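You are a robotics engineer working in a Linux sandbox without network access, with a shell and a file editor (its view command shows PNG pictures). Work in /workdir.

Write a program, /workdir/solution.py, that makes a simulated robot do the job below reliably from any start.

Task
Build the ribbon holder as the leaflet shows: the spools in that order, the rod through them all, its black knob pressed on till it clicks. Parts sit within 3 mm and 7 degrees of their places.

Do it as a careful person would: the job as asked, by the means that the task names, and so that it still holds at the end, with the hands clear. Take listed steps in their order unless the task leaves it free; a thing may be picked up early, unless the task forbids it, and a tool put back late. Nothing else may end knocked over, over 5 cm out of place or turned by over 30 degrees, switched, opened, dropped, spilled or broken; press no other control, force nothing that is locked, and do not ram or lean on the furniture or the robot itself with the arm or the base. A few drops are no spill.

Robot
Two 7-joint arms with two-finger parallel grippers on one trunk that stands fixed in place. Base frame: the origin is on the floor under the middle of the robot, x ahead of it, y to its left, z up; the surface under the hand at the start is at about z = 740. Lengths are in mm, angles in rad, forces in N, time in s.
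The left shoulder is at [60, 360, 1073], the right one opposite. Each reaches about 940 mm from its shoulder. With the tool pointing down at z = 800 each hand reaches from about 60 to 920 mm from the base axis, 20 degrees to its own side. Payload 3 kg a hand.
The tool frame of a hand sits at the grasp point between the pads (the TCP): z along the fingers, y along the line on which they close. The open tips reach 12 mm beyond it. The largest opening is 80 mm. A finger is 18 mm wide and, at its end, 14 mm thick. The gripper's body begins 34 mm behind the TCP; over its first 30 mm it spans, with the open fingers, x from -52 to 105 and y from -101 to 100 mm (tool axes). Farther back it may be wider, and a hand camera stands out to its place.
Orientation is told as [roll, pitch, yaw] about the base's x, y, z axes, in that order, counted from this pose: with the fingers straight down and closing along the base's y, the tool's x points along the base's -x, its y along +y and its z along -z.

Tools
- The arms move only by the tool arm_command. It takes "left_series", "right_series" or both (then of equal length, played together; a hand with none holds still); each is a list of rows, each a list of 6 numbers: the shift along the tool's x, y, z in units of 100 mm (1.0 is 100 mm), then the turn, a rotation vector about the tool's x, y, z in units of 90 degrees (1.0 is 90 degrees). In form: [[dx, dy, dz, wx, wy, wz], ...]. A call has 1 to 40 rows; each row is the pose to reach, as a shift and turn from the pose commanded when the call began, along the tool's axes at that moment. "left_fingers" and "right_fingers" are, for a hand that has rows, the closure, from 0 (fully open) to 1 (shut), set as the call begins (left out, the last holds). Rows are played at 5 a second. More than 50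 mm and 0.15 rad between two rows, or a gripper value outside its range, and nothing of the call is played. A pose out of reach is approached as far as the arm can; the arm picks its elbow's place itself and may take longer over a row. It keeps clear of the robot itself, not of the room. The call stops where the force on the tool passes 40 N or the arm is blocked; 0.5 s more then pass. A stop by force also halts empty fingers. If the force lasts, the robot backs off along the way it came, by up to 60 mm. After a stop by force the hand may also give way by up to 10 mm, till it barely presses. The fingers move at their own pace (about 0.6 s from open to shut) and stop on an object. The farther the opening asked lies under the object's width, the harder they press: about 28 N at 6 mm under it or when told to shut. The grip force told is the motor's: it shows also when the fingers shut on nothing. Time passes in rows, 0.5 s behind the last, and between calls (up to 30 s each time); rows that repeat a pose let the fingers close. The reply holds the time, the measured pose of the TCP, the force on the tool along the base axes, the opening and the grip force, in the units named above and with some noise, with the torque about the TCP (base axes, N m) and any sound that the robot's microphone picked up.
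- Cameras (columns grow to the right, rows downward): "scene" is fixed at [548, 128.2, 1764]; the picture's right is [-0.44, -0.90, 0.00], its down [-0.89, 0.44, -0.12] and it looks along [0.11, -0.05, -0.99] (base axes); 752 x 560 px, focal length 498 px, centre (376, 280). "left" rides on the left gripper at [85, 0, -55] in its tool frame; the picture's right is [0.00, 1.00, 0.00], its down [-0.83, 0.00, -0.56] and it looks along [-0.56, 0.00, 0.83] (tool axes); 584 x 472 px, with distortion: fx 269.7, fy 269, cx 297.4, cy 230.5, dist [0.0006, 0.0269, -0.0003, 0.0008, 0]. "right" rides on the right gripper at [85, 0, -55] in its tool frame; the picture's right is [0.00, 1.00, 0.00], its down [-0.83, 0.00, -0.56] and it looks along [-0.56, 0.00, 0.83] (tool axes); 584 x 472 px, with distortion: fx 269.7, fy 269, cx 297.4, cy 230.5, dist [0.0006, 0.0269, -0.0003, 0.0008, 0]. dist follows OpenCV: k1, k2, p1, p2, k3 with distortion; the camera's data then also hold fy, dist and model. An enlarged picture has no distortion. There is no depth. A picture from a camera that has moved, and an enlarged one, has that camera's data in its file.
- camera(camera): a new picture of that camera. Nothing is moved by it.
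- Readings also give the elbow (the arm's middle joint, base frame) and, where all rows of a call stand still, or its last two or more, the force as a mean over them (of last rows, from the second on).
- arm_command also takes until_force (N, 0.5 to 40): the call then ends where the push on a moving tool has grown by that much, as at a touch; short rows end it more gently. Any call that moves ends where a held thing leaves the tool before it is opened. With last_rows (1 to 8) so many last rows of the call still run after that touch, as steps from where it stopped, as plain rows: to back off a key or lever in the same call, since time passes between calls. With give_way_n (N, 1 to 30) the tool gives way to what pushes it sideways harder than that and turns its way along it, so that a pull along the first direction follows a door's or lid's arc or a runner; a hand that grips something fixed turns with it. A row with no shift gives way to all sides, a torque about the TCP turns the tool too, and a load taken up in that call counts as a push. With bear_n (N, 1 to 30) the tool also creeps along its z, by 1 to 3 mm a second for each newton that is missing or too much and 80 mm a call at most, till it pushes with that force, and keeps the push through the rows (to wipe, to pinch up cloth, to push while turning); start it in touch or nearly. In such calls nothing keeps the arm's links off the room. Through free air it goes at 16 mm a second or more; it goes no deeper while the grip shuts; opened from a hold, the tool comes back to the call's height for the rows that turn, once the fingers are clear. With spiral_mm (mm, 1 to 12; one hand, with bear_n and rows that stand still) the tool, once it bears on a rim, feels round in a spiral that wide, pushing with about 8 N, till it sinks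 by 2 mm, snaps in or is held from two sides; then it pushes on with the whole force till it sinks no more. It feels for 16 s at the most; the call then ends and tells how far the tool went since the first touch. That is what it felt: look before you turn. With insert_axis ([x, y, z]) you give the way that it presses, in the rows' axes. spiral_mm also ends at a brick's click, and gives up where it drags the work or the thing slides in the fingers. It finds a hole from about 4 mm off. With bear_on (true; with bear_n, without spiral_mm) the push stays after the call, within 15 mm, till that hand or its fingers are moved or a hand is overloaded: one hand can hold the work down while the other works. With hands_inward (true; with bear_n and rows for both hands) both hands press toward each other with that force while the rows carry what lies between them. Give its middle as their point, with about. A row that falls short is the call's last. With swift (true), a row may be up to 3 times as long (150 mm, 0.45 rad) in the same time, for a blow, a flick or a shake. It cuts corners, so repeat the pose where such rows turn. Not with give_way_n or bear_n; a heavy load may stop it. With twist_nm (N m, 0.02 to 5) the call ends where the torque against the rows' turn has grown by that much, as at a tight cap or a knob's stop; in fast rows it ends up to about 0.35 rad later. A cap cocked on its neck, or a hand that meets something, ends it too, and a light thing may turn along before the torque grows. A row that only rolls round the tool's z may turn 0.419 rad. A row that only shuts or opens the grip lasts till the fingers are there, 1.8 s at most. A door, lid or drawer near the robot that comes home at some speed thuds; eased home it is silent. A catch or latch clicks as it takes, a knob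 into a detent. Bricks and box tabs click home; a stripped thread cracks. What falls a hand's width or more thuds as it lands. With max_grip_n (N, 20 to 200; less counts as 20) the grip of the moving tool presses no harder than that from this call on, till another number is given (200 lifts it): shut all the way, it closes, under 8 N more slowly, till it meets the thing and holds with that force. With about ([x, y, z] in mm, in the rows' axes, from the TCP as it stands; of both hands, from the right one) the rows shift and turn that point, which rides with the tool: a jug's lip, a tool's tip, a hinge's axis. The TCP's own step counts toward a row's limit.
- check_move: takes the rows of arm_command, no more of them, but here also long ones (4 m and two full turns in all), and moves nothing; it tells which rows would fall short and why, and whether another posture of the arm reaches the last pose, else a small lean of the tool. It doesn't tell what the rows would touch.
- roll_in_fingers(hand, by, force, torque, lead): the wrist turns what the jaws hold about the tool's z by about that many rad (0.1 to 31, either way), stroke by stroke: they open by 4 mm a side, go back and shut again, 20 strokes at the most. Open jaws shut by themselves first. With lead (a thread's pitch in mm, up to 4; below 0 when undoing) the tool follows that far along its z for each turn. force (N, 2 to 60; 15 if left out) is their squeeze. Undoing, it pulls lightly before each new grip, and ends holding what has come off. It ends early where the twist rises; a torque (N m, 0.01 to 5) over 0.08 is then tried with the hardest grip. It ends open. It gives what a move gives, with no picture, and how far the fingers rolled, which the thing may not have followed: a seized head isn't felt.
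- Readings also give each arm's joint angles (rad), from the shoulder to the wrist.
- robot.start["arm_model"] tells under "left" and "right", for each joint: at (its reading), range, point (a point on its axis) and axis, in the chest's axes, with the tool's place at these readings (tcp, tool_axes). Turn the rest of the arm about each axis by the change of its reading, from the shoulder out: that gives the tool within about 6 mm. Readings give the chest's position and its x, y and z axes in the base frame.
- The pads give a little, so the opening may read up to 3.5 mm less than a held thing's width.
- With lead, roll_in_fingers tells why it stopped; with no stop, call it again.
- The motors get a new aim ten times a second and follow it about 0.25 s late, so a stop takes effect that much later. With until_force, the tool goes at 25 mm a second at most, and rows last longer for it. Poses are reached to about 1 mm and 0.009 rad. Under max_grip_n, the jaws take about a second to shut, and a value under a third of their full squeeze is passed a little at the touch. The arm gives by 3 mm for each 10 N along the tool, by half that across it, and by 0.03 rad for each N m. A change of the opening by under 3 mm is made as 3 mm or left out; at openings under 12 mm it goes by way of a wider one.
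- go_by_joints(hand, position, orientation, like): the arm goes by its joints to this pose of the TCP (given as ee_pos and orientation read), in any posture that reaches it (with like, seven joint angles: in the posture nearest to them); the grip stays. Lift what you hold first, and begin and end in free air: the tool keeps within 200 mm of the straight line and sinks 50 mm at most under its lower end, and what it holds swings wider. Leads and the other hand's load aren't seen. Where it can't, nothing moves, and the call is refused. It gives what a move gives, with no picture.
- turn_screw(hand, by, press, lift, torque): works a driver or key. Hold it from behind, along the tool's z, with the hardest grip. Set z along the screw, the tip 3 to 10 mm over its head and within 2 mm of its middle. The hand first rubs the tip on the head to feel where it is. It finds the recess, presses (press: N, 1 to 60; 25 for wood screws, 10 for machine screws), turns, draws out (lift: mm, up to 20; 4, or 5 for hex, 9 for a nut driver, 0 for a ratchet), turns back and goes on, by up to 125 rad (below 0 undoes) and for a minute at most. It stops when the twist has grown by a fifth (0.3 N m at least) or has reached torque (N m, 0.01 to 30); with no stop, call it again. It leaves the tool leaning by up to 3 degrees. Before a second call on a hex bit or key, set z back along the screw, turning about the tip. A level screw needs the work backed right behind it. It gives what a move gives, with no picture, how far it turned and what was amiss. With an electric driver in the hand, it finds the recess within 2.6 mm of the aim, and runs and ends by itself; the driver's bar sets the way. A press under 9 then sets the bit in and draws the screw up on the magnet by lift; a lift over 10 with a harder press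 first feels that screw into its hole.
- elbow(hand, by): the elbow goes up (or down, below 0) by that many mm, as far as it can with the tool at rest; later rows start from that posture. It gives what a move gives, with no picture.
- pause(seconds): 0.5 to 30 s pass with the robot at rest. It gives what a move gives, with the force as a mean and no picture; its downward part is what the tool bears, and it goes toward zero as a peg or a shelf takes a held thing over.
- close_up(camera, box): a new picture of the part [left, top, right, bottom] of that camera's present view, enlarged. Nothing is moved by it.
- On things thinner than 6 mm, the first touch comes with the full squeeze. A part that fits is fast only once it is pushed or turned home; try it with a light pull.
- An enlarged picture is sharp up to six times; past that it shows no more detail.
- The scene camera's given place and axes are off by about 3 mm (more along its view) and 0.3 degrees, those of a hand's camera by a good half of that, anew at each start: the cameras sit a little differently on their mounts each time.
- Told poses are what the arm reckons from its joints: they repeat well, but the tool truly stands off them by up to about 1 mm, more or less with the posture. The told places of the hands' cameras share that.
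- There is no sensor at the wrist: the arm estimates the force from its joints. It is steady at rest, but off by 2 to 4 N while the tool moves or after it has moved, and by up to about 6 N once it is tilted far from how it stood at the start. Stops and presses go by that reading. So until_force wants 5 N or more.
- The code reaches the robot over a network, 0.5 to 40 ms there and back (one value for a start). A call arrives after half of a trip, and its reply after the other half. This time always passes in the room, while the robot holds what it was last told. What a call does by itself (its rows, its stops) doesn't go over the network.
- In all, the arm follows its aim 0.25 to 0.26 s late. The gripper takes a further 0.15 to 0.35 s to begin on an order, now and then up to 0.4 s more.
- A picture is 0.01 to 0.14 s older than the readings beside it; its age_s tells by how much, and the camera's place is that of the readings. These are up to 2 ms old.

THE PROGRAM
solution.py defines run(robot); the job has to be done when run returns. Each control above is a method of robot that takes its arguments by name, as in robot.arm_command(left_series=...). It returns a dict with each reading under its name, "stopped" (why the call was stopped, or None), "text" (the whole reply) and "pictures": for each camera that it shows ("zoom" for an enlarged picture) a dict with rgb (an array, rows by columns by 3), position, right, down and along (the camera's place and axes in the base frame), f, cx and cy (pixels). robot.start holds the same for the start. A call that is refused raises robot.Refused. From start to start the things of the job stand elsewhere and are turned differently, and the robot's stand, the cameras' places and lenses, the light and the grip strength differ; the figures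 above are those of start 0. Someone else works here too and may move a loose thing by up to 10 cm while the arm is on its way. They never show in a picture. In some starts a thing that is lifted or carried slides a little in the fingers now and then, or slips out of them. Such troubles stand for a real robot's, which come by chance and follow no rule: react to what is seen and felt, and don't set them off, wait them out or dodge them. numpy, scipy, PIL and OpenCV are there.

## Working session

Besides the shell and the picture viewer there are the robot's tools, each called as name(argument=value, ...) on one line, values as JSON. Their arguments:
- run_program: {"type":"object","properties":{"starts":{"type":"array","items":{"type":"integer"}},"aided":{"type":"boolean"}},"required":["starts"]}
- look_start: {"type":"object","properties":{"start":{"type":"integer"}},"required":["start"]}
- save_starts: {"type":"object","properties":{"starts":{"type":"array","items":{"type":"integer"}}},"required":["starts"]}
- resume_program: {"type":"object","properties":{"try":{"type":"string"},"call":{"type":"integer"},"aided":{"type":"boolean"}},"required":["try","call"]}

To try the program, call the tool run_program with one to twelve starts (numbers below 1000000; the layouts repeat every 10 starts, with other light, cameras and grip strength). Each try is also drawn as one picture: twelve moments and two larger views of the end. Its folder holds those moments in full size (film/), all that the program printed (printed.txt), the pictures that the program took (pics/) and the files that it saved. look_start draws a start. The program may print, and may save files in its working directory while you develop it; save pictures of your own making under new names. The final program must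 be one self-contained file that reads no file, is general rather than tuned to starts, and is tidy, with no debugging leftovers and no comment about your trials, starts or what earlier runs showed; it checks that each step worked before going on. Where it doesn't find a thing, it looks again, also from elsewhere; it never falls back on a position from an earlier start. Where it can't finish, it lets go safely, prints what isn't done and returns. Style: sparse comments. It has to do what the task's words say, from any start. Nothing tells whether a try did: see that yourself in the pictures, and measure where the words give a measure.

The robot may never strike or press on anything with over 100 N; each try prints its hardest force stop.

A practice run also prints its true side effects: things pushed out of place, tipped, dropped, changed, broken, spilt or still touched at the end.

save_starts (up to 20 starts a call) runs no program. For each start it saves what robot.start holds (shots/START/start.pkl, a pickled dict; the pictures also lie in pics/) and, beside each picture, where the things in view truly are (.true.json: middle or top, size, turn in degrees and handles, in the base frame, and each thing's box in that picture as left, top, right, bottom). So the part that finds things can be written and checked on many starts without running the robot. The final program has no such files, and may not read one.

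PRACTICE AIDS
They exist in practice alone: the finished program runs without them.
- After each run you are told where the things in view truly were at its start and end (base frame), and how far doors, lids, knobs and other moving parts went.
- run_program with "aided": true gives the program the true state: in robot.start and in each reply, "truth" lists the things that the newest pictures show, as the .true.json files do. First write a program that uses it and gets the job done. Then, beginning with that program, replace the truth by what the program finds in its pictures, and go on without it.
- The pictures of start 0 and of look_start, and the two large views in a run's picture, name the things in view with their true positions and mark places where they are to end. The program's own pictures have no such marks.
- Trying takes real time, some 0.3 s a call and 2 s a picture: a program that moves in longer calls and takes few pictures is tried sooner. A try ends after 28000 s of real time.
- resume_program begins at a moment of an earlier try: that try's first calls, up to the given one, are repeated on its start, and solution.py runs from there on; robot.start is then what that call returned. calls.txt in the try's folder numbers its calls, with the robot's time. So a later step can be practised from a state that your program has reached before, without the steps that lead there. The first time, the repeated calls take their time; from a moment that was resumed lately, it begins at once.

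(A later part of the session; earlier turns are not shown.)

run_program(starts=[256,257,258,259,260,261,262,263,264,265,266,267])

```text
start 256: the program ran to its end; ended at 456 s after 308 calls; force stops 0; side effects: none; picture: runs/049_start256/film.png
truly, at the start (base frame, mm): ribbon holder base middle [817.0, -93.0, 751.0], turned -19.0 degrees; satin ribbon spool middle [795.0, 98.0, 771.0], turned 38.0 degrees; satin ribbon spool middle [705.0, 181.0, 771.0], turned 38.0 degrees; satin ribbon spool middle [795.0, 208.0, 771.0], turned 38.0 degrees; satin ribbon spool middle [705.0, 125.0, 771.0], turned 38.0 degrees; satin ribbon spool middle [795.0, 153.0, 771.0], turned 38.0 degrees; end panel middle [586.0, -13.0, 746.0], turned -89.0 degrees; end panel middle [597.0, -155.0, 746.0], turned -103.0 degrees; spool rod middle [773.0, -451.0, 764.0], turned -94.0 degrees; top rail middle [751.0, -379.0, 754.0], turned -4.0 degrees; rod knob middle [662.0, -203.0, 750.0], turned -44.0 degrees; holder parts board middle [778.0, -376.0, 752.0], turned -94.0 degrees; reel board middle [750.0, 153.0, 747.0], turned -90.0 degrees; yellow t-shirt middle [772.0, -623.0, 762.0], its own corners (two of the hem, then the upper outer ends) [[721.0, -630.0, 745.0], [740.0, -621.0, 742.0], [810.0, -680.0, 741.0], [688.0, -545.0, 741.0]], the middle of its top edge [820.0, -579.0, 742.0], 22% lying open
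truly, at the end (base frame, mm): ribbon holder base middle [696.0, -67.0, 751.0], turned -70.0 degrees; satin ribbon spool middle [677.0, -13.0, 778.0], turned 20.0 degrees; satin ribbon spool middle [686.0, -39.0, 778.0], turned 20.0 degrees; satin ribbon spool middle [696.0, -67.0, 778.0], turned 20.0 degrees; satin ribbon spool middle [706.0, -94.0, 778.0], turned 20.0 degrees; satin ribbon spool middle [716.0, -121.0, 778.0], turned 20.0 degrees; end panel middle [725.0, -146.0, 796.0], turned 110.0 degrees; end panel middle [668.0, 13.0, 796.0], turned -71.0 degrees; spool rod middle [697.0, -69.0, 778.0], turned 20.0 degrees; top rail middle [696.0, -66.0, 834.0], turned 110.0 degrees; rod knob middle [662.0, 28.0, 778.0], turned 20.0 degrees
The ribbon holder is built.

start 257: the program ran to its end; ended at 701 s after 429 calls; force stops 0; side effects: none; picture: runs/049_start257/film.png
truly, at the start (base frame, mm): ribbon holder base middle [745.0, -49.0, 751.0], turned -138.0 degrees; satin ribbon spool middle [795.0, 148.0, 771.0], turned 38.0 degrees; satin ribbon spool middle [705.0, 231.0, 771.0], turned 38.0 degrees; satin ribbon spool middle [795.0, 258.0, 771.0], turned 38.0 degrees; satin ribbon spool middle [705.0, 175.0, 771.0], turned 38.0 degrees; satin ribbon spool middle [795.0, 203.0, 771.0], turned 38.0 degrees; end panel middle [674.0, -223.0, 754.0], turned -5.0 degrees; end panel middle [888.0, -298.0, 752.0], turned -73.0 degrees; spool rod middle [726.0, -373.0, 764.0], turned -95.0 degrees; top rail middle [683.0, -286.0, 754.0], turned -2.0 degrees; rod knob middle [812.0, -309.0, 758.0], turned 63.0 degrees; holder parts board middle [732.0, -298.0, 752.0], turned -95.0 degrees; reel board middle [750.0,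 203.0, 747.0], turned -90.0 degrees; yellow t-shirt middle [772.0, -573.0, 762.0], its own corners (two of the hem, then the upper outer ends) [[721.0, -580.0, 745.0], [740.0, -571.0, 742.0], [810.0, -630.0, 741.0], [688.0, -495.0, 741.0]], the middle of its top edge [820.0, -529.0, 742.0], 22% lying open
truly, at the end (base frame, mm): ribbon holder base middle [629.0, -16.0, 751.0], turned -88.0 degrees; satin ribbon spool middle [627.0, 42.0, 778.0], turned 2.0 degrees; satin ribbon spool middle [628.0, 12.0, 778.0], turned 2.0 degrees; satin ribbon spool middle [629.0, -16.0, 778.0], turned 2.0 degrees; satin ribbon spool middle [630.0, -46.0, 778.0], turned 2.0 degrees; satin ribbon spool middle [631.0, -75.0, 778.0], turned 2.0 degrees; end panel middle [632.0, -100.0, 796.0], turned -87.0 degrees; end panel middle [627.0, 68.0, 796.0], turned 92.0 degrees; spool rod middle [629.0, -20.0, 778.0], turned 2.0 degrees; top rail middle [629.0, -16.0, 834.0], turned -88.0 degrees; rod knob middle [626.0, 84.0, 778.0], turned -178.0 degrees; holder parts board middle [732.0, -298.0, 752.0], turned -95.0 degrees
The ribbon holder is built.

start 258: the program ran to its end; ended at 694 s after 461 calls; force stops 0; side effects: none; picture: runs/049_start258/film.png
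truly, at the start (base frame, mm): ribbon holder base middle [809.0, -99.0, 751.0], turned -7.0 degrees; satin ribbon spool middle [795.0, 98.0, 771.0], turned 38.0 degrees; satin ribbon spool middle [705.0, 181.0, 771.0], turned 38.0 degrees; satin ribbon spool middle [795.0, 208.0, 771.0], turned 38.0 degrees; satin ribbon spool middle [705.0, 125.0, 771.0], turned 38.0 degrees; satin ribbon spool middle [795.0, 153.0, 771.0], turned 38.0 degrees; end panel middle [682.0, -265.0, 754.0], turned 57.0 degrees; end panel middle [628.0, -84.0, 746.0], turned -101.0 degrees; spool rod middle [751.0, -420.0, 764.0], turned -90.0 degrees; top rail middle [723.0, -350.0, 754.0], turned 0.0 degrees; rod knob middle [698.0, -497.0, 750.0], turned -16.0 degrees; holder parts board middle [750.0, -345.0, 752.0], turned -90.0 degrees; yellow t-shirt middle [772.0, -623.0, 762.0], its own corners (two of the hem, then the upper outer ends) [[721.0, -630.0, 745.0], [740.0, -621.0, 742.0], [810.0, -680.0, 741.0], [688.0, -545.0, 741.0]], the middle of its top edge [820.0, -579.0, 742.0], 22% lying open
truly, at the end (base frame, mm): ribbon holder base middle [630.0, -57.0, 751.0], turned -91.0 degrees; satin ribbon spool middle [631.0, 1.0, 778.0], turned 179.0 degrees; satin ribbon spool middle [631.0, -28.0, 778.0], turned 179.0 degrees; satin ribbon spool middle [630.0, -56.0, 778.0], turned 179.0 degrees; satin ribbon spool middle [630.0, -86.0, 778.0], turned -1.0 degrees; satin ribbon spool middle [630.0, -115.0, 778.0], turned -1.0 degrees; end panel middle [632.0, 27.0, 796.0], turned 89.0 degrees; end panel middle [629.0, -141.0, 796.0], turned -91.0 degrees; spool rod middle [631.0, -59.0, 778.0], turned -1.0 degrees; top rail middle [631.0, -57.0, 834.0], turned 89.0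 degrees; rod knob middle [632.0, 44.0, 778.0], turned 179.0 degrees
The ribbon holder is built.

start 259: the program ran to its end; ended at 598 s after 381 calls; force stops 1, the hardest at 40 N; side effects: none; picture: runs/049_start259/film.png
truly, at the start (base frame, mm): ribbon holder base middle [743.0, -144.0, 751.0], turned 136.0 degrees; satin ribbon spool middle [795.0, 48.0, 771.0], turned 38.0 degrees; satin ribbon spool middle [705.0, 131.0, 771.0], turned 38.0 degrees; satin ribbon spool middle [795.0, 158.0, 771.0], turned 38.0 degrees; satin ribbon spool middle [705.0, 75.0, 771.0], turned 38.0 degrees; satin ribbon spool middle [795.0, 103.0, 771.0], turned 38.0 degrees; end panel middle [917.0, -213.0, 746.0], turned 88.0 degrees; end panel middle [764.0, -325.0, 754.0], turned -175.0 degrees; spool rod middle [751.0, -470.0, 764.0], turned -90.0 degrees; top rail middle [707.0, -408.0, 754.0], turned -1.0 degrees; rod knob middle [668.0, -325.0, 758.0], turned 76.0 degrees; reel board middle [750.0, 103.0, 747.0], turned -90.0 degrees
truly, at the end (base frame, mm): ribbon holder base middle [632.0, -116.0, 751.0], turned -90.0 degrees; satin ribbon spool middle [632.0, -58.0, 778.0], turned 0.0 degrees; satin ribbon spool middle [632.0, -87.0, 778.0], turned 0.0 degrees; satin ribbon spool middle [632.0, -116.0, 778.0], turned 0.0 degrees; satin ribbon spool middle [632.0, -144.0, 778.0], turned 0.0 degrees; satin ribbon spool middle [632.0, -174.0, 778.0], turned 0.0 degrees; end panel middle [632.0, -200.0, 796.0], turned -89.0 degrees; end panel middle [632.0, -32.0, 796.0], turned 89.0 degrees; spool rod middle [632.0, -119.0, 778.0], turned 0.0 degrees; top rail middle [633.0, -116.0, 834.0], turned 90.0 degrees; rod knob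 middle [632.0, -15.0, 778.0], turned 0.0 degrees; holder parts board middle [750.0, -395.0, 752.0], turned -90.0 degrees
The ribbon holder is built.

start 260: the program ran to its end; ended at 572 s after 384 calls; force stops 0; side effects: none; picture: runs/049_start260/film.png
truly, at the start (base frame, mm): ribbon holder base middle [733.0, 63.0, 751.0], turned 51.0 degrees; satin ribbon spool middle [795.0, 248.0, 771.0], turned 38.0 degrees; satin ribbon spool middle [705.0, 331.0, 771.0], turned 38.0 degrees; satin ribbon spool middle [795.0, 358.0, 771.0], turned 38.0 degrees; satin ribbon spool middle [705.0, 275.0, 771.0], turned 38.0 degrees; satin ribbon spool middle [795.0, 303.0, 771.0], turned 38.0 degrees; end panel middle [600.0, 256.0, 746.0], turned 88.0 degrees; end panel middle [727.0, -127.0, 754.0], turned 3.0 degrees; spool rod middle [751.0, -270.0, 764.0], turned -90.0 degrees; top rail middle [723.0, -200.0, 754.0], turned 0.0 degrees; rod knob middle [897.0, 101.0, 750.0], turned -15.0 degrees; holder parts board middle [750.0, -195.0, 752.0], turned -90.0 degrees; reel board middle [750.0, 303.0, 747.0], turned -90.0 degrees; yellow t-shirt middle [772.0, -473.0, 762.0], its own corners (two of the hem, then the upper outer ends) [[721.0, -480.0, 745.0], [740.0, -471.0, 742.0], [810.0, -530.0, 741.0], [688.0, -395.0, 741.0]], the middle of its top edge [820.0, -429.0, 742.0], 22% lying open
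truly, at the end (base frame, mm): ribbon holder base middle [661.0, 64.0, 751.0], turned -80.0 degrees; satin ribbon spool middle [651.0, 122.0, 778.0], turned 10.0 degrees; satin ribbon spool middle [656.0, 92.0, 778.0], turned 10.0 degrees; satin ribbon spool middle [661.0, 64.0, 778.0], turned 10.0 degrees; satin ribbon spool middle [666.0, 36.0, 778.0], turned 10.0 degrees; satin ribbon spool middle [671.0, 7.0, 778.0], turned 10.0 degrees; end panel middle [675.0, -18.0, 796.0], turned 100.0 degrees; end panel middle [647.0, 147.0, 796.0], turned -79.0 degrees; spool rod middle [662.0, 62.0, 778.0], turned 10.0 degrees; top rail middle [661.0, 65.0, 834.0], turned 100.0 degrees; rod knob middle [644.0, 164.0, 778.0], turned -170.0 degrees
The ribbon holder is built.

start 261: the program ran to its end; ended at 944 s after 514 calls; force stops 2, the hardest at 40 N; side effects: none; picture: runs/049_start261/film.png
truly, at the start (base frame, mm): ribbon holder base middle [796.0, -159.0, 751.0], turned -102.0 degrees; satin ribbon spool middle [795.0, 48.0, 771.0], turned 38.0 degrees; satin ribbon spool middle [705.0, 131.0, 771.0], turned 38.0 degrees; satin ribbon spool middle [795.0, 158.0, 771.0], turned 38.0 degrees; satin ribbon spool middle [705.0, 75.0, 771.0], turned 38.0 degrees; satin ribbon spool middle [795.0, 103.0, 771.0], turned 38.0 degrees; end panel middle [935.0, -267.0, 746.0], turned -121.0 degrees; end panel middle [637.0, -177.0, 746.0], turned 7.0 degrees; spool rod middle [730.0, -497.0, 764.0], turned -91.0 degrees; top rail middle [704.0, -383.0, 754.0], turned -151.0 degrees; rod knob middle [633.0, -278.0, 750.0], turned -91.0 degrees; reel board middle [750.0, 103.0, 747.0], turned -90.0 degrees; holder parts board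 middle [730.0, -421.0, 752.0], turned -91.0 degrees
truly, at the end (base frame, mm): ribbon holder base middle [630.0, -112.0, 751.0], turned -90.0 degrees; satin ribbon spool middle [630.0, -54.0, 778.0], turned 0.0 degrees; satin ribbon spool middle [630.0, -83.0, 778.0], turned 180.0 degrees; satin ribbon spool middle [630.0, -112.0, 778.0], turned 0.0 degrees; satin ribbon spool middle [630.0, -140.0, 778.0], turned 0.0 degrees; satin ribbon spool middle [630.0, -170.0, 778.0], turned 0.0 degrees; end panel middle [630.0, -196.0, 796.0], turned -90.0 degrees; end panel middle [631.0, -28.0, 796.0], turned 91.0 degrees; spool rod middle [630.0, -114.0, 778.0], turned 0.0 degrees; top rail middle [630.0, -112.0, 834.0], turned -90.0 degrees; rod knob middle [631.0, -11.0, 778.0], turned 0.0 degrees; holder parts board middle [731.0, -420.0, 752.0], turned -91.0 degrees
The ribbon holder is built.

start 262: the program ran to its end; ended at 648 s after 435 calls; force stops 0; side effects: none; picture: runs/049_start262/film.png
truly, at the start (base frame, mm): ribbon holder base middle [756.0, -77.0, 751.0], turned -113.0 degrees; satin ribbon spool middle [795.0, 98.0, 771.0], turned 38.0 degrees; satin ribbon spool middle [705.0, 181.0, 771.0], turned 38.0 degrees; satin ribbon spool middle [795.0, 208.0, 771.0], turned 38.0 degrees; satin ribbon spool middle [705.0, 125.0, 771.0], turned 38.0 degrees; satin ribbon spool middle [795.0, 153.0, 771.0], turned 38.0 degrees; end panel middle [866.0, -282.0, 754.0], turned 13.0 degrees; end panel middle [612.0, -178.0, 746.0], turned -94.0 degrees; spool rod middle [757.0, -457.0, 764.0], turned -87.0 degrees; top rail middle [726.0, -388.0, 754.0], turned 3.0 degrees; rod knob middle [636.0, -331.0, 758.0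], turned -115.0 degrees; holder parts board middle [753.0, -382.0, 752.0], turned -87.0 degrees; reel board middle [750.0, 153.0, 747.0], turned -90.0 degrees
truly, at the end (base frame, mm): ribbon holder base middle [689.0, -65.0, 751.0], turned -71.0 degrees; satin ribbon spool middle [670.0, -11.0, 778.0], turned 19.0 degrees; satin ribbon spool middle [680.0, -38.0, 778.0], turned 19.0 degrees; satin ribbon spool middle [689.0, -65.0, 778.0], turned 19.0 degrees; satin ribbon spool middle [699.0, -93.0, 778.0], turned -161.0 degrees; satin ribbon spool middle [709.0, -120.0, 778.0], turned -161.0 degrees; end panel middle [717.0, -144.0, 796.0], turned -71.0 degrees; end panel middle [661.0, 14.0, 796.0], turned 109.0 degrees; spool rod middle [690.0, -67.0, 778.0], turned 19.0 degrees; top rail middle [689.0, -65.0, 834.0], turned -71.0 degrees; rod knob middle [656.0, 30.0, 778.0], turned 19.0 degrees; holder parts board middle [753.0, -384.0, 752.0], turned -87.0 degrees
The ribbon holder is built.

start 263: the program ran to its end; ended at 531 s after 358 calls; force stops 0; side effects: none; picture: runs/049_start263/film.png
truly, at the start (base frame, mm): ribbon holder base middle [824.0, 80.0, 751.0], turned 47.0 degrees; satin ribbon spool middle [795.0, 248.0, 771.0], turned 38.0 degrees; satin ribbon spool middle [705.0, 331.0, 771.0], turned 38.0 degrees; satin ribbon spool middle [795.0, 358.0, 771.0], turned 38.0 degrees; satin ribbon spool middle [705.0, 275.0, 771.0], turned 38.0 degrees; satin ribbon spool middle [795.0, 303.0, 771.0], turned 38.0 degrees; end panel middle [628.0, 137.0, 746.0], turned 2.0 degrees; end panel middle [632.0, -3.0, 746.0], turned -91.0 degrees; spool rod middle [784.0, -278.0, 764.0], turned -80.0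 degrees; top rail middle [745.0, -214.0, 754.0], turned 10.0 degrees; rod knob middle [645.0, -290.0, 758.0], turned 105.0 degrees; reel board middle [750.0, 303.0, 747.0], turned -90.0 degrees; holder parts board middle [770.0, -204.0, 752.0], turned -80.0 degrees
truly, at the end (base frame, mm): ribbon holder base middle [695.0, 75.0, 751.0], turned -72.0 degrees; satin ribbon spool middle [677.0, 129.0, 778.0], turned 18.0 degrees; satin ribbon spool middle [686.0, 102.0, 778.0], turned 18.0 degrees; satin ribbon spool middle [695.0, 75.0, 778.0], turned 18.0 degrees; satin ribbon spool middle [704.0, 47.0, 778.0], turned 18.0 degrees; satin ribbon spool middle [712.0, 20.0, 778.0], turned 18.0 degrees; end panel middle [669.0, 155.0, 796.0], turned -72.0 degrees; end panel middle [721.0, -5.0, 796.0], turned 108.0 degrees; spool rod middle [696.0, 72.0, 778.0], turned 18.0 degrees; top rail middle [695.0, 75.0, 834.0], turned -72.0 degrees; rod knob middle [663.0, 171.0, 778.0], turned -162.0 degrees
The ribbon holder is built.

start 264: the program ran to its end; ended at 458 s after 320 calls; force stops 0; side effects: none; picture: runs/049_start264/film.png
truly, at the start (base frame, mm): ribbon holder base middle [769.0, -60.0, 751.0], turned -94.0 degrees; satin ribbon spool middle [790.0, 151.0, 771.0], turned 37.0 degrees; satin ribbon spool middle [702.0, 236.0, 771.0], turned 36.0 degrees; satin ribbon spool middle [793.0, 260.0, 771.0], turned 36.0 degrees; satin ribbon spool middle [700.0, 180.0, 771.0], turned 37.0 degrees; satin ribbon spool middle [791.0, 206.0, 771.0], turned 36.0 degrees; end panel middle [649.0, -174.0, 751.0], turned 75.0 degrees; end panel middle [849.0, -222.0, 754.0], turned 160.0 degrees; spool rod middle [732.0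, -380.0, 764.0], turned -87.0 degrees; top rail middle [700.0, -311.0, 754.0], turned 3.0 degrees; rod knob middle [897.0, -98.0, 750.0], turned 33.0 degrees; holder parts board middle [727.0, -305.0, 752.0], turned -87.0 degrees; yellow t-shirt middle [772.0, -573.0, 762.0], its own corners (two of the hem, then the upper outer ends) [[721.0, -580.0, 745.0], [740.0, -571.0, 742.0], [810.0, -630.0, 741.0], [688.0, -495.0, 741.0]], the middle of its top edge [820.0, -529.0, 742.0], 22% lying open; reel board middle [746.0, 207.0, 747.0], turned -91.0 degrees
truly, at the end (base frame, mm): ribbon holder base middle [621.0, 6.0, 751.0], turned -89.0 degrees; satin ribbon spool middle [620.0, 64.0, 778.0], turned 1.0 degrees; satin ribbon spool middle [620.0, 35.0, 778.0], turned -179.0 degrees; satin ribbon spool middle [621.0, 6.0, 778.0], turned 1.0 degrees; satin ribbon spool middle [621.0, -23.0, 778.0], turned 1.0 degrees; satin ribbon spool middle [621.0, -52.0, 778.0], turned 1.0 degrees; end panel middle [620.0, 90.0, 796.0], turned 90.0 degrees; end panel middle [622.0, -78.0, 796.0], turned -89.0 degrees; spool rod middle [621.0, 4.0, 778.0], turned 1.0 degrees; top rail middle [621.0, 7.0, 834.0], turned 91.0 degrees; rod knob middle [620.0, 107.0, 778.0], turned 0.0 degrees; holder parts board middle [727.0, -304.0, 752.0], turned -87.0 degrees
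The ribbon holder is built.

start 265: the program ran to its end; ended at 658 s after 424 calls; force stops 0; side effects: none; picture: runs/049_start265/film.png
truly, at the start (base frame, mm): ribbon holder base middle [783.0, -45.0, 751.0], turned 48.0 degrees; satin ribbon spool middle [795.0, 148.0, 771.0], turned 38.0 degrees; satin ribbon spool middle [705.0, 231.0, 771.0], turned 38.0 degrees; satin ribbon spool middle [795.0, 258.0, 771.0], turned 38.0 degrees; satin ribbon spool middle [705.0, 175.0, 771.0], turned 38.0 degrees; satin ribbon spool middle [795.0, 203.0, 771.0], turned 38.0 degrees; end panel middle [608.0, -25.0, 746.0], turned 131.0 degrees; end panel middle [757.0, -229.0, 754.0], turned -14.0 degrees; spool rod middle [769.0, -379.0, 764.0], turned -90.0 degrees; top rail middle [741.0, -309.0, 754.0], turned 0.0 degrees; rod knob middle [645.0, -196.0, 758.0], turned 44.0 degrees; reel board middle [750.0, 203.0, 747.0], turned -90.0 degrees; holder parts board middle [768.0, -304.0, 752.0], turned -90.0 degrees
truly, at the end (base frame, mm): ribbon holder base middle [633.0, -5.0, 751.0], turned -90.0 degrees; satin ribbon spool middle [633.0, 53.0, 778.0], turned 0.0 degrees; satin ribbon spool middle [633.0, 24.0, 778.0], turned 0.0 degrees; satin ribbon spool middle [633.0, -5.0, 778.0], turned 180.0 degrees; satin ribbon spool middle [633.0, -34.0, 778.0], turned 0.0 degrees; satin ribbon spool middle [633.0, -63.0, 778.0], turned 0.0 degrees; end panel middle [633.0, 79.0, 796.0], turned 90.0 degrees; end panel middle [633.0, -89.0, 796.0], turned -90.0 degrees; spool rod middle [633.0, -8.0, 778.0], turned 0.0 degrees; top rail middle [633.0, -5.0, 834.0], turned -90.0 degrees; rod knob middle [633.0, 96.0, 778.0],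 turned 180.0 degrees
The ribbon holder is built.

start 266: the program ran to its end; ended at 482 s after 332 calls; force stops 0; side effects: none; picture: runs/049_start266/film.png
truly, at the start (base frame, mm): ribbon holder base middle [817.0, -93.0, 751.0], turned -19.0 degrees; satin ribbon spool middle [795.0, 98.0, 771.0], turned 38.0 degrees; satin ribbon spool middle [705.0, 181.0, 771.0], turned 38.0 degrees; satin ribbon spool middle [795.0, 208.0, 771.0], turned 38.0 degrees; satin ribbon spool middle [705.0, 125.0, 771.0], turned 38.0 degrees; satin ribbon spool middle [795.0, 153.0, 771.0], turned 38.0 degrees; end panel middle [586.0, -13.0, 746.0], turned -89.0 degrees; end panel middle [597.0, -155.0, 746.0], turned -103.0 degrees; spool rod middle [773.0, -451.0, 764.0], turned -94.0 degrees; top rail middle [751.0, -379.0, 754.0], turned -4.0 degrees; rod knob middle [662.0, -203.0, 750.0], turned -44.0 degrees; reel board middle [750.0, 153.0, 747.0], turned -90.0 degrees
truly, at the end (base frame, mm): ribbon holder base middle [698.0, -68.0, 751.0], turned -70.0 degrees; satin ribbon spool middle [678.0, -13.0, 778.0], turned 20.0 degrees; satin ribbon spool middle [688.0, -41.0, 778.0], turned 20.0 degrees; satin ribbon spool middle [698.0, -68.0, 778.0], turned 20.0 degrees; satin ribbon spool middle [708.0, -95.0, 778.0], turned -160.0 degrees; satin ribbon spool middle [718.0, -122.0, 778.0], turned 20.0 degrees; end panel middle [727.0, -147.0, 796.0], turned 110.0 degrees; end panel middle [670.0, 11.0, 796.0], turned -70.0 degrees; spool rod middle [699.0, -70.0, 778.0], turned 20.0 degrees; top rail middle [699.0, -67.0, 834.0], turned 110.0 degrees; rod knob middle [664.0, 27.0, 778.0], turned 20.0 degrees
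The ribbon holder is built.

start 267: the program ran to its end; ended at 747 s after 483 calls; force stops 0; side effects: none; picture: runs/049_start267/film.png
truly, at the start (base frame, mm): ribbon holder base middle [745.0, -49.0, 751.0], turned -138.0 degrees; satin ribbon spool middle [795.0, 148.0, 771.0], turned 38.0 degrees; satin ribbon spool middle [705.0, 231.0, 771.0], turned 38.0 degrees; satin ribbon spool middle [795.0, 258.0, 771.0], turned 38.0 degrees; satin ribbon spool middle [705.0, 175.0, 771.0], turned 38.0 degrees; satin ribbon spool middle [795.0, 203.0, 771.0], turned 38.0 degrees; end panel middle [674.0, -223.0, 754.0], turned -5.0 degrees; end panel middle [888.0, -298.0, 752.0], turned -73.0 degrees; spool rod middle [726.0, -373.0, 764.0], turned -95.0 degrees; top rail middle [683.0, -286.0, 754.0], turned -2.0 degrees; rod knob middle [812.0, -309.0, 758.0], turned 63.0 degrees; reel board middle [750.0, 203.0, 747.0], turned -90.0 degrees; holder parts board middle [732.0, -298.0, 752.0], turned -95.0 degrees
truly, at the end (base frame, mm): ribbon holder base middle [634.0, -6.0, 751.0], turned -89.0 degrees; satin ribbon spool middle [633.0, 51.0, 778.0], turned -179.0 degrees; satin ribbon spool middle [634.0, 22.0, 778.0], turned 1.0 degrees; satin ribbon spool middle [634.0, -7.0, 778.0], turned 1.0 degrees; satin ribbon spool middle [635.0, -36.0, 778.0], turned -179.0 degrees; satin ribbon spool middle [635.0, -65.0, 778.0], turned 1.0 degrees; end panel middle [636.0, -91.0, 796.0], turned 94.0 degrees; end panel middle [633.0, 78.0, 796.0], turned -82.0 degrees; spool rod middle [634.0, -9.0, 778.0], turned 1.0 degrees; top rail middle [634.0, -7.0, 834.0], turned -89.0 degrees; rod knob middle [632.0, 94.0, 778.0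], turned -179.0 degrees; holder parts board middle [733.0, -297.0, 752.0], turned -95.0 degrees
The ribbon holder is built.
```

```bash
cd /workdir; for s in 257 258 259 261 267; do echo == $s; grep -n "STOP\|TROUBLE\|CRASH\|bring_out\|drag" runs/049_start$s/log.txt | cut -c1-220; done
```

```text
== 257
37: 61     TROUBLE in pick there is no way to take the knob
46: 79   bring_out second panel 
48: 79    drag second panel
51: 82   bring_out second panel 
53: 82    drag second panel
59: 92   bring_out second panel 
61: 92    drag second panel
67:102   bring_out second panel 
69:102    drag second panel
76:116    TROUBLE in pick there is no way to take the second panel
== 258
97:188   STOP stopped in row 7 (left hand): the held thing left the tool; the commanded pose is now the 
98:188   TROUBLE in lower the left arm stopped on its way: stopped in row 7 (left hand): the held thing left the tool; the commanded pose is now the measured one
100:189   TROUBLE the green spool slipped out of the fingers
== 259
31: 51      STOP stopped in row 4 (right hand): the force on the tool passed its limit at 40 N (the reading
35: 55   bring_out second panel 
37: 55    drag second panel
40: 58   bring_out second panel 
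42: 58    drag second panel
63:103    STOP stopped in row 5 (right hand): it sank and bears again, or is held from two sides; the com
163:314   STOP stopped in row 8 (left hand): the held thing left the tool; the commanded pose is now the 
164:314   TROUBLE in press_knob the left arm stopped on its way: stopped in row 8 (left hand): the held thing left the tool; the commanded pose is now the measured one
166:315   TROUBLE the knob slipped out of the fingers
== 261
34: 53   bring_out second panel 
36: 53    drag second panel
39: 56   bring_out second panel 
41: 56    drag second panel
48: 65   bring_out second panel 
50: 65    drag second panel
174:341   STOP stopped in row 10 (left hand): the held thing left the tool; the commanded pose is now the
175:341   TROUBLE in press_knob the left arm stopped on its way: stopped in row 10 (left hand): the held thing left the tool; the commanded pose is now the measured one
177:342   TROUBLE the knob slipped out of the fingers
185:356    TROUBLE in pick there is no way to take the knob
187:356   bring_out knob 
189:356    drag knob
193:366     STOP stopped in row 5 (right hand): the force on the tool passed its limit at 40 N (the reading
197:370   bring_out knob 
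199:370    drag knob
202:379     STOP stopped in row 6 (left hand): the force on the tool passed its limit at 40 N (the readings
206:383   bring_out knob 
208:383    drag knob
243:426   TROUBLE in pick there is no way to take the knob
245:426   bring_out knob 
247:426    drag knob
253:438   bring_out knob 
255:438    drag knob
== 267
37: 59     TROUBLE in pick there is no way to take the knob
46: 78   bring_out second panel 
48: 78    drag second panel
51: 82   bring_out second panel 
53: 82    drag second panel
59: 92   bring_out second panel 
61: 92    drag second panel
83:148   STOP stopped in row 13 (right hand): the held thing left the tool; the commanded pose is now th
84:148   TROUBLE in lower the right arm stopped on its way: stopped in row 13 (right hand): the held thing left the tool; the commanded pose is now the measured one
86:149   TROUBLE the second panel slipped out of the fingers
96:168   STOP stopped in row 15 (left hand): the held thing left the tool; the commanded pose is now the
97:168   TROUBLE in lower the left arm stopped on its way: stopped in row 15 (left hand): the held thing left the tool; the commanded pose is now the measured one
99:169   TROUBLE the second panel slipped out of the fingers
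```

```bash
cd /workdir; cat dev/src/50_handle.py
```

```text
# ---------------------------------------------------------------- handling

HOVER = 70.0
FAIR = 7.0  # the cost of a grip over which a better place is sought for the part


class Handler:
    """Finds, takes, carries and sets down parts."""

    def __init__(self, rig, bench):
        self.rig, self.bench = rig, bench
        self.site = None

    def outline(self, grip):
        """Points on a hand and on what it holds."""
        points = [BODY, finger_points(0, 80)]
        if grip:
            points.append(apply(inv(grip.grasp), footprint(grip.part)))
        return np.vstack(points)

    def route(self, arm, T, onward=()):
        """A way to T from which the arm can also go on by one of the onward ways."""
        for way in routes(arm, arm.T, T, Space(self.bench.heights()), self.outline(arm.load)):
            if onward and arm.reaches(way + onward[0]):
                return way
            if arm.reaches(way) and (not onward or any(arm.reaches(way + rest) for rest in onward[1:])):
                return way
        return None

    def go(self, arm, T, opening=None, onward=()):
        way = self.route(arm, T, onward) or self.route(arm, T)
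        try:
            if way:
                return arm.move(*way, opening=opening)
        except OutOfReach as why:
            print(why)
        cost, joints = arm.postures(T[None])
        with suppress(OutOfReach):
            arm.move(shift(z=max(0, TABLE + 240 - arm.T[2, 3])) @ arm.T)
        if arm.T[2, 3] < TABLE + 150:
            raise Trouble(f"the {arm.side} arm has no room to change its posture")
        arm.swing(shift(z=max(0, TABLE + 240 - T[2, 3])) @ T, joints[0] if np.isfinite(cost[0]) else arm.joints)
        arm.move(T, opening=opening)

    def park(self, *arms):
        for arm in arms:
            if gap(arm.T, arm.home)[0] > 20:
                self.go(arm, arm.home)
                with suppress(Trouble):
                    arm.raise_elbow()

    def peer(self, arm, point, distance=230.0):
        """Points a hand's camera at a place from above; gives the picture."""
        poses = np.array([shift(*point) @ tool(yaw, tilt) @ MOUNT @ shift(z=-distance) @ inv(MOUNT)
                          for yaw in range(-90, 91, 30) for tilt in (-10, 5, 20, 34)])
        space = Space(self.bench.heights())
        cost = (space.postures(arm, poses)[0] + 9 * space.judge(shift(z=-30) @ poses, 0, 80)[0]
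                + np.abs(tilt_of(poses) - 25) / 30 + gap_angles(arm.T, poses) / 90)
        if not cost.min() < 60:
            raise Trouble(f"the {arm.side} hand cannot look there")
        self.park(self.rig.other(arm))
        self.go(arm, poses[cost.argmin()])
        return self.rig.view(arm)

    def nearer(self, point):
        return min(self.rig.arms, key=lambda arm: norm(arm.shoulder - point))

    def search(self, part):
        """Looks for a part from above with the arms aside, then with the hands' cameras all over the table."""
        bench = self.bench

        def found(view, arm=None):
            return bench.find(part, view, arm) or bench.find(part, view, arm, 0.7, False)

        places = [] if part.last_place() is None else [(*part.last_place()[:2], TABLE)]
        self.park(*self.rig.arms)
        if found(self.rig.view()):
            return
        for point in places + [(x, y, TABLE) for x in (660, 860) for y in (0, -260, 260, -520, 480)]:
            arm = self.nearer(point)
            with suppress(Trouble):
                view = self.peer(arm, point, 280)
                bench.widen(view)
                if found(view, arm):
                    return
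        raise Trouble(f"the {part.name} is nowhere to be seen")

    def look(self, arm, part, view=None):
        """Measures a loose part with a hand's camera; false if it had to be sought from elsewhere."""
        bench = self.bench
        view = view or self.rig.view(arm)
        bench.refine(view, part)
        for _ in range(2):
            T, share = bench.examine(part, bench.close_up(arm, part.surroundings(8)) if part is bench.knob else view)
            if share > 0.75 or not bench.find(part, view, arm, max(share + 0.03, 0.55)):
                break
        if share > 0.55:
            part.T = part.inspected = T
        else:
            self.search(part)
        return share > 0.55

    def options(self, part, task, T=None):
        heights = raised(self.bench.heights(part, *task.before), [(p.shape, U) for p, U in task.before.items()])
        return transfers(part, part.T if T is None else T, task, Space(heights))

    def least_cost(self, part, task, T=None):
        return min((grip.cost for grip in self.options(part, task, T)), default=np.inf)

    def carries(self, grip, task):
        """The ways from above a part, down to it, and with it to its goal."""
        pick, space = grip.source @ grip.grasp, Space(self.bench.heights(grip.part))
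        stations = [way @ grip.goal @ grip.grasp for way in task.ways]
        return [[pick] + way + stations for way in routes(
            grip.arm, shift(z=HOVER) @ pick, shift(z=40) @ stations[0], space, self.outline(grip))[:3]]

    def choose(self, grips, task):
        """The best grip for which the arm needs no change of posture."""
        tried = []
        for grip in grips:
            pick = grip.source @ grip.grasp
            ends = np.array([pick, grip.goal @ grip.grasp])
            if len(tried) > 7 or grip.cost > grips[0].cost + 8:
                break
            if not any(arm is grip.arm and max(gap(a, b)[1] for a, b in zip(ends, old)) < 20 for arm, old in tried):
                tried.append((grip.arm, ends))
                self.park(self.rig.other(grip.arm))
                if self.route(grip.arm, shift(z=HOVER) @ pick, self.carries(grip, task)):
                    return grip
        return grips[0]

    def pick(self, part, task):
        """Takes a part from where it lies; gives the arm that holds it."""
        self.park(*[arm for arm in self.rig.arms if arm.wound()])
        arm, grip, seen = None, None, False
        for _ in range(5):
            grips = self.options(part, task)
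            if not grips:
                raise NoGrip(f"there is no way to take the {part.name}")
            handy = [g for g in grips if g.arm is arm and gap(arm.T, g.source @ g.grasp)[1] < 15]
            if seen and handy and handy[0].cost < max(grips[0].cost, grip.cost) + 3:
                grip = handy[0]
                break
            grip = self.choose(grips, task)
            arm = grip.arm
            self.park(self.rig.other(arm))
            self.go(arm, shift(z=HOVER) @ grip.source @ grip.grasp, grip.hold.opening, self.carries(grip, task))
            seen = self.look(arm, part)
        else:
            raise Trouble(f"the {part.name} is never where it is expected")
        T = grip.source @ grip.grasp
        part.misses.append(T)
        arm.move(shift(z=HOVER - 25) @ T, opening=grip.hold.opening)
        arm.feel(T, 10)
        grip.grasp = inv(grip.source) @ arm.T
        if gap(arm.T, T)[0] > 6 or grip.hold.bearing(grip.grasp) < 0.2:
            raise Trouble(f"the fingers met something above the {part.name}")
        arm.grip(0)
        if not (-1.9 if part is self.bench.knob else -4.5) < arm.opening - grip.hold.width < 2.9:
            arm.grip(grip.hold.opening)
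            raise Trouble(f"the fingers did not close on the {part.name}")
        part.misses.pop()
        grip.grasp = shift(*-grip.hold.frame[:3, 1] * (inv(grip.hold.frame) @ grip.grasp)[1, 3]) @ grip.grasp
        arm.load = grip
        self.withdraw(arm)
        return arm

    def withdraw(self, arm):
        arm.move(shift(z=20) @ arm.T, pace=10)

    def feel_grip(self, arm):
        grip = arm.load
        if arm.opening < grip.hold.width - 6:
            grip.part.T, grip.part.dropped_at, arm.load = None, arm.T, None
            raise Trouble(f"the {grip.part.name} slipped out of the fingers")

    def see_grip(self, arm, view):
        """Measures how the held part sits in the fingers; a large change has to show clearly."""
        self.feel_grip(arm)
        grip, others, found = arm.load, self.bench.things(), []
        shape, dark = grip.part.shape, grip.part is self.bench.knob
        spread = (0.6, 4, 0.3, 1.5, 0.5, 0.5) if dark else (0.6, 4, 4, 5, 0.5, 0.5)
        shifts = [shift(*way * MOUNT[:3, 1]) for way in (7, -7)] if dark else [shift(z=8), shift(x=8), shift(x=-8)]
        turns = [turn(Y, way * degrees) for degrees in (13, 30, 50, 70) for way in (1, -1)]
        for k, nudge in enumerate([shift()] + shifts + turns):
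            T, share = fit(alone(shape), arm.T @ nudge @ inv(grip.grasp), view, spread, others, 5.5,
                           (arm.T @ MOUNT)[:3, :3])
            found.append((crispness(view, shape, T, others) + 0.3 * share - (k > 0) * (0.04 + k / 120), T, share))
            if dark:
                enough = k == len(shifts) and max(f[2] for f in found) > 0.6
            else:
                enough = share > (0.75 if max(gap(arm.T @ inv(grip.grasp), T)) < 3 else 0.93)
            if enough:
                break
        _, T, share = max(found, key=lambda f: f[0])
        if share < 0.4:
            raise Trouble(f"the {grip.part.name} cannot be made out in the fingers")
        grip.grasp = inv(T) @ arm.T

    def let_go(self, arm):
        grip = arm.load
        grip.part.T = arm.T @ inv(grip.grasp)
        arm.grip(grip.hold.width + RELEASE)
        arm.load = None

    def set_down(self, arm):
        """Sets the held part down at its grip's goal, and looks where it came to lie."""
        grip = arm.load
        self.go(arm, shift(z=30) @ grip.goal @ grip.grasp)
        self.see_grip(arm, self.rig.view(arm))
        T, space = grip.goal @ grip.grasp, Space(self.bench.heights())
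        if gap(arm.T, T)[1] < 10 or space.headroom(arm, T[None]) > 0 and space.above(T, BODY)[0] > 2:
            arm.move(shift(z=12) @ T)
        else:
            T = shift(z=-36) @ arm.T
        arm.feel(shift(z=-4) @ T, 7)
        self.feel_grip(arm)
        self.let_go(arm)
        arm.move(shift(z=HOVER) @ arm.T)
        self.look(arm, grip.part)

    def put_away(self, arm):
        """Sets the held part down at the nearest free place that suits the grip."""
        grip, space = arm.load, Space(self.bench.heights())
        places = [(3, grip.source), *spots(self.bench, grip.part, [arm], self.site)]
        cost, goals = map(np.array, zip(*[(c / 2, U) for c, T in places for U in likenesses(grip.part.kind, T)]))
        tools = goals @ grip.grasp
        cost += (space.postures(arm, tools)[0] + 3 * space.judge(tools, grip.hold.width, grip.hold.width + RELEASE)[0]
                 + 40 * (-tools[:, 2, 2] < STEEPEST) + gap_angles(arm.T, tools) / 90
                 + norm(tools[:, :3, 3] - arm.T[:3, 3]) / 200)
        best = [k for k in np.argsort(cost)[:8] if cost[k] < cost.min() + 10] or [0]
        grip.goal = goals[next((k for k in best if self.route(arm, shift(z=30) @ tools[k])), best[0])]
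        self.set_down(arm)

    def dump(self, arm):
        """Lowers the held part where it is till it touches, and lets go."""
        if arm.load:
            arm.feel(shift(z=TABLE - arm.T[2, 3]) @ arm.T, 7)
            self.let_go(arm)
            arm.move(shift(z=HOVER) @ arm.T)

    def drag(self, part):
        """Draws a part that the fingers cannot get round to a better place, once it has been seen from near."""
        arm, path, result = slides(self.bench, part)
        self.park(self.rig.other(arm))
        self.go(arm, shift(z=HOVER) @ path[0], 60, [path])
        if part.T is part.inspected:
            part.misses.append(path[0])
            arm.grip(0)
            arm.move(shift(z=25) @ path[0], pace=15)
            arm.touch(path[0], -Z, 9)
            if gap(arm.T, path[0])[0] < 7:
                arm.bear(arm.steps([T @ inv(path[0]) @ arm.T for T in path[1:]], 5), -Z, 10)
                part.T = result
            arm.move(shift(z=HOVER) @ arm.T)
            arm.grip(60)
        self.look(arm, part)

    def stages(self, part, task=None, limit=np.inf):
        """Free places for a loose part, from which it can be taken for its task at under this cost; the best first."""
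        found = []
        for cost, T in spots(self.bench, part, task.arms if task else self.rig.arms, self.site):
            onward = self.least_cost(part, task, T) if task else 0
            if onward < limit:
                found.append((cost + onward, T))
        return sorted(found, key=lambda stage: stage[0])[:30]

    def restage(self, part, stages):
        """Moves a loose part to one of these places; false if no grip takes it there."""
        best = (np.inf, None)
        for cost, T in stages:
            if cost < best[0] - 1:
                step = Task(self.rig.arms, [T])
                best = min(best, (cost + self.least_cost(part, step), step), key=lambda b: b[0])
        if best[1]:
            self.set_down(self.pick(part, best[1]))
        return best[1] is not None

    def bring_out(self, part, arms):
        """Moves a part into the open as it lies: in the fingers if they get round it, else under their tips."""
        places = sorted(spots(self.bench, part, arms, self.site, True), key=lambda stage: stage[0])
        if not self.restage(part, [(cost, T) for cost, T in places if gap(T, part.T)[0] > 40]):
            self.drag(part)

    def shove_aside(self, part, task=None):
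        """Gets a part out of the way, if possible to a place that suits its task."""
        if task and self.restage(part, self.stages(part, task)):
            return
        if not self.restage(part, self.stages(part)):
            self.bring_out(part, self.rig.arms)

    def make_ready(self, part, task):
        """Brings a part to a better place if it lies badly for its task."""
        for _ in range(8):
            with suppress(NoGrip):
                if self.bench.on_top_of(part):
                    self.shove_aside(self.bench.on_top_of(part)[0])
                    continue
                cost = self.least_cost(part, task)
                stages = self.stages(part, task, cost - 3) if cost > FAIR else []
                if not self.restage(part, stages):
                    if np.isfinite(cost) or not stages:
                        return
                    self.bring_out(part, task.arms)

    def fetch(self, part, task):
        """Takes a part for a task; gives the arm that holds it."""
        if part.T is None:
            self.search(part)
        for _ in range(2):
            self.make_ready(part, task)
            with suppress(NoGrip):
                return self.pick(part, task)
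        raise Trouble(f"the {part.name} cannot be taken")
```

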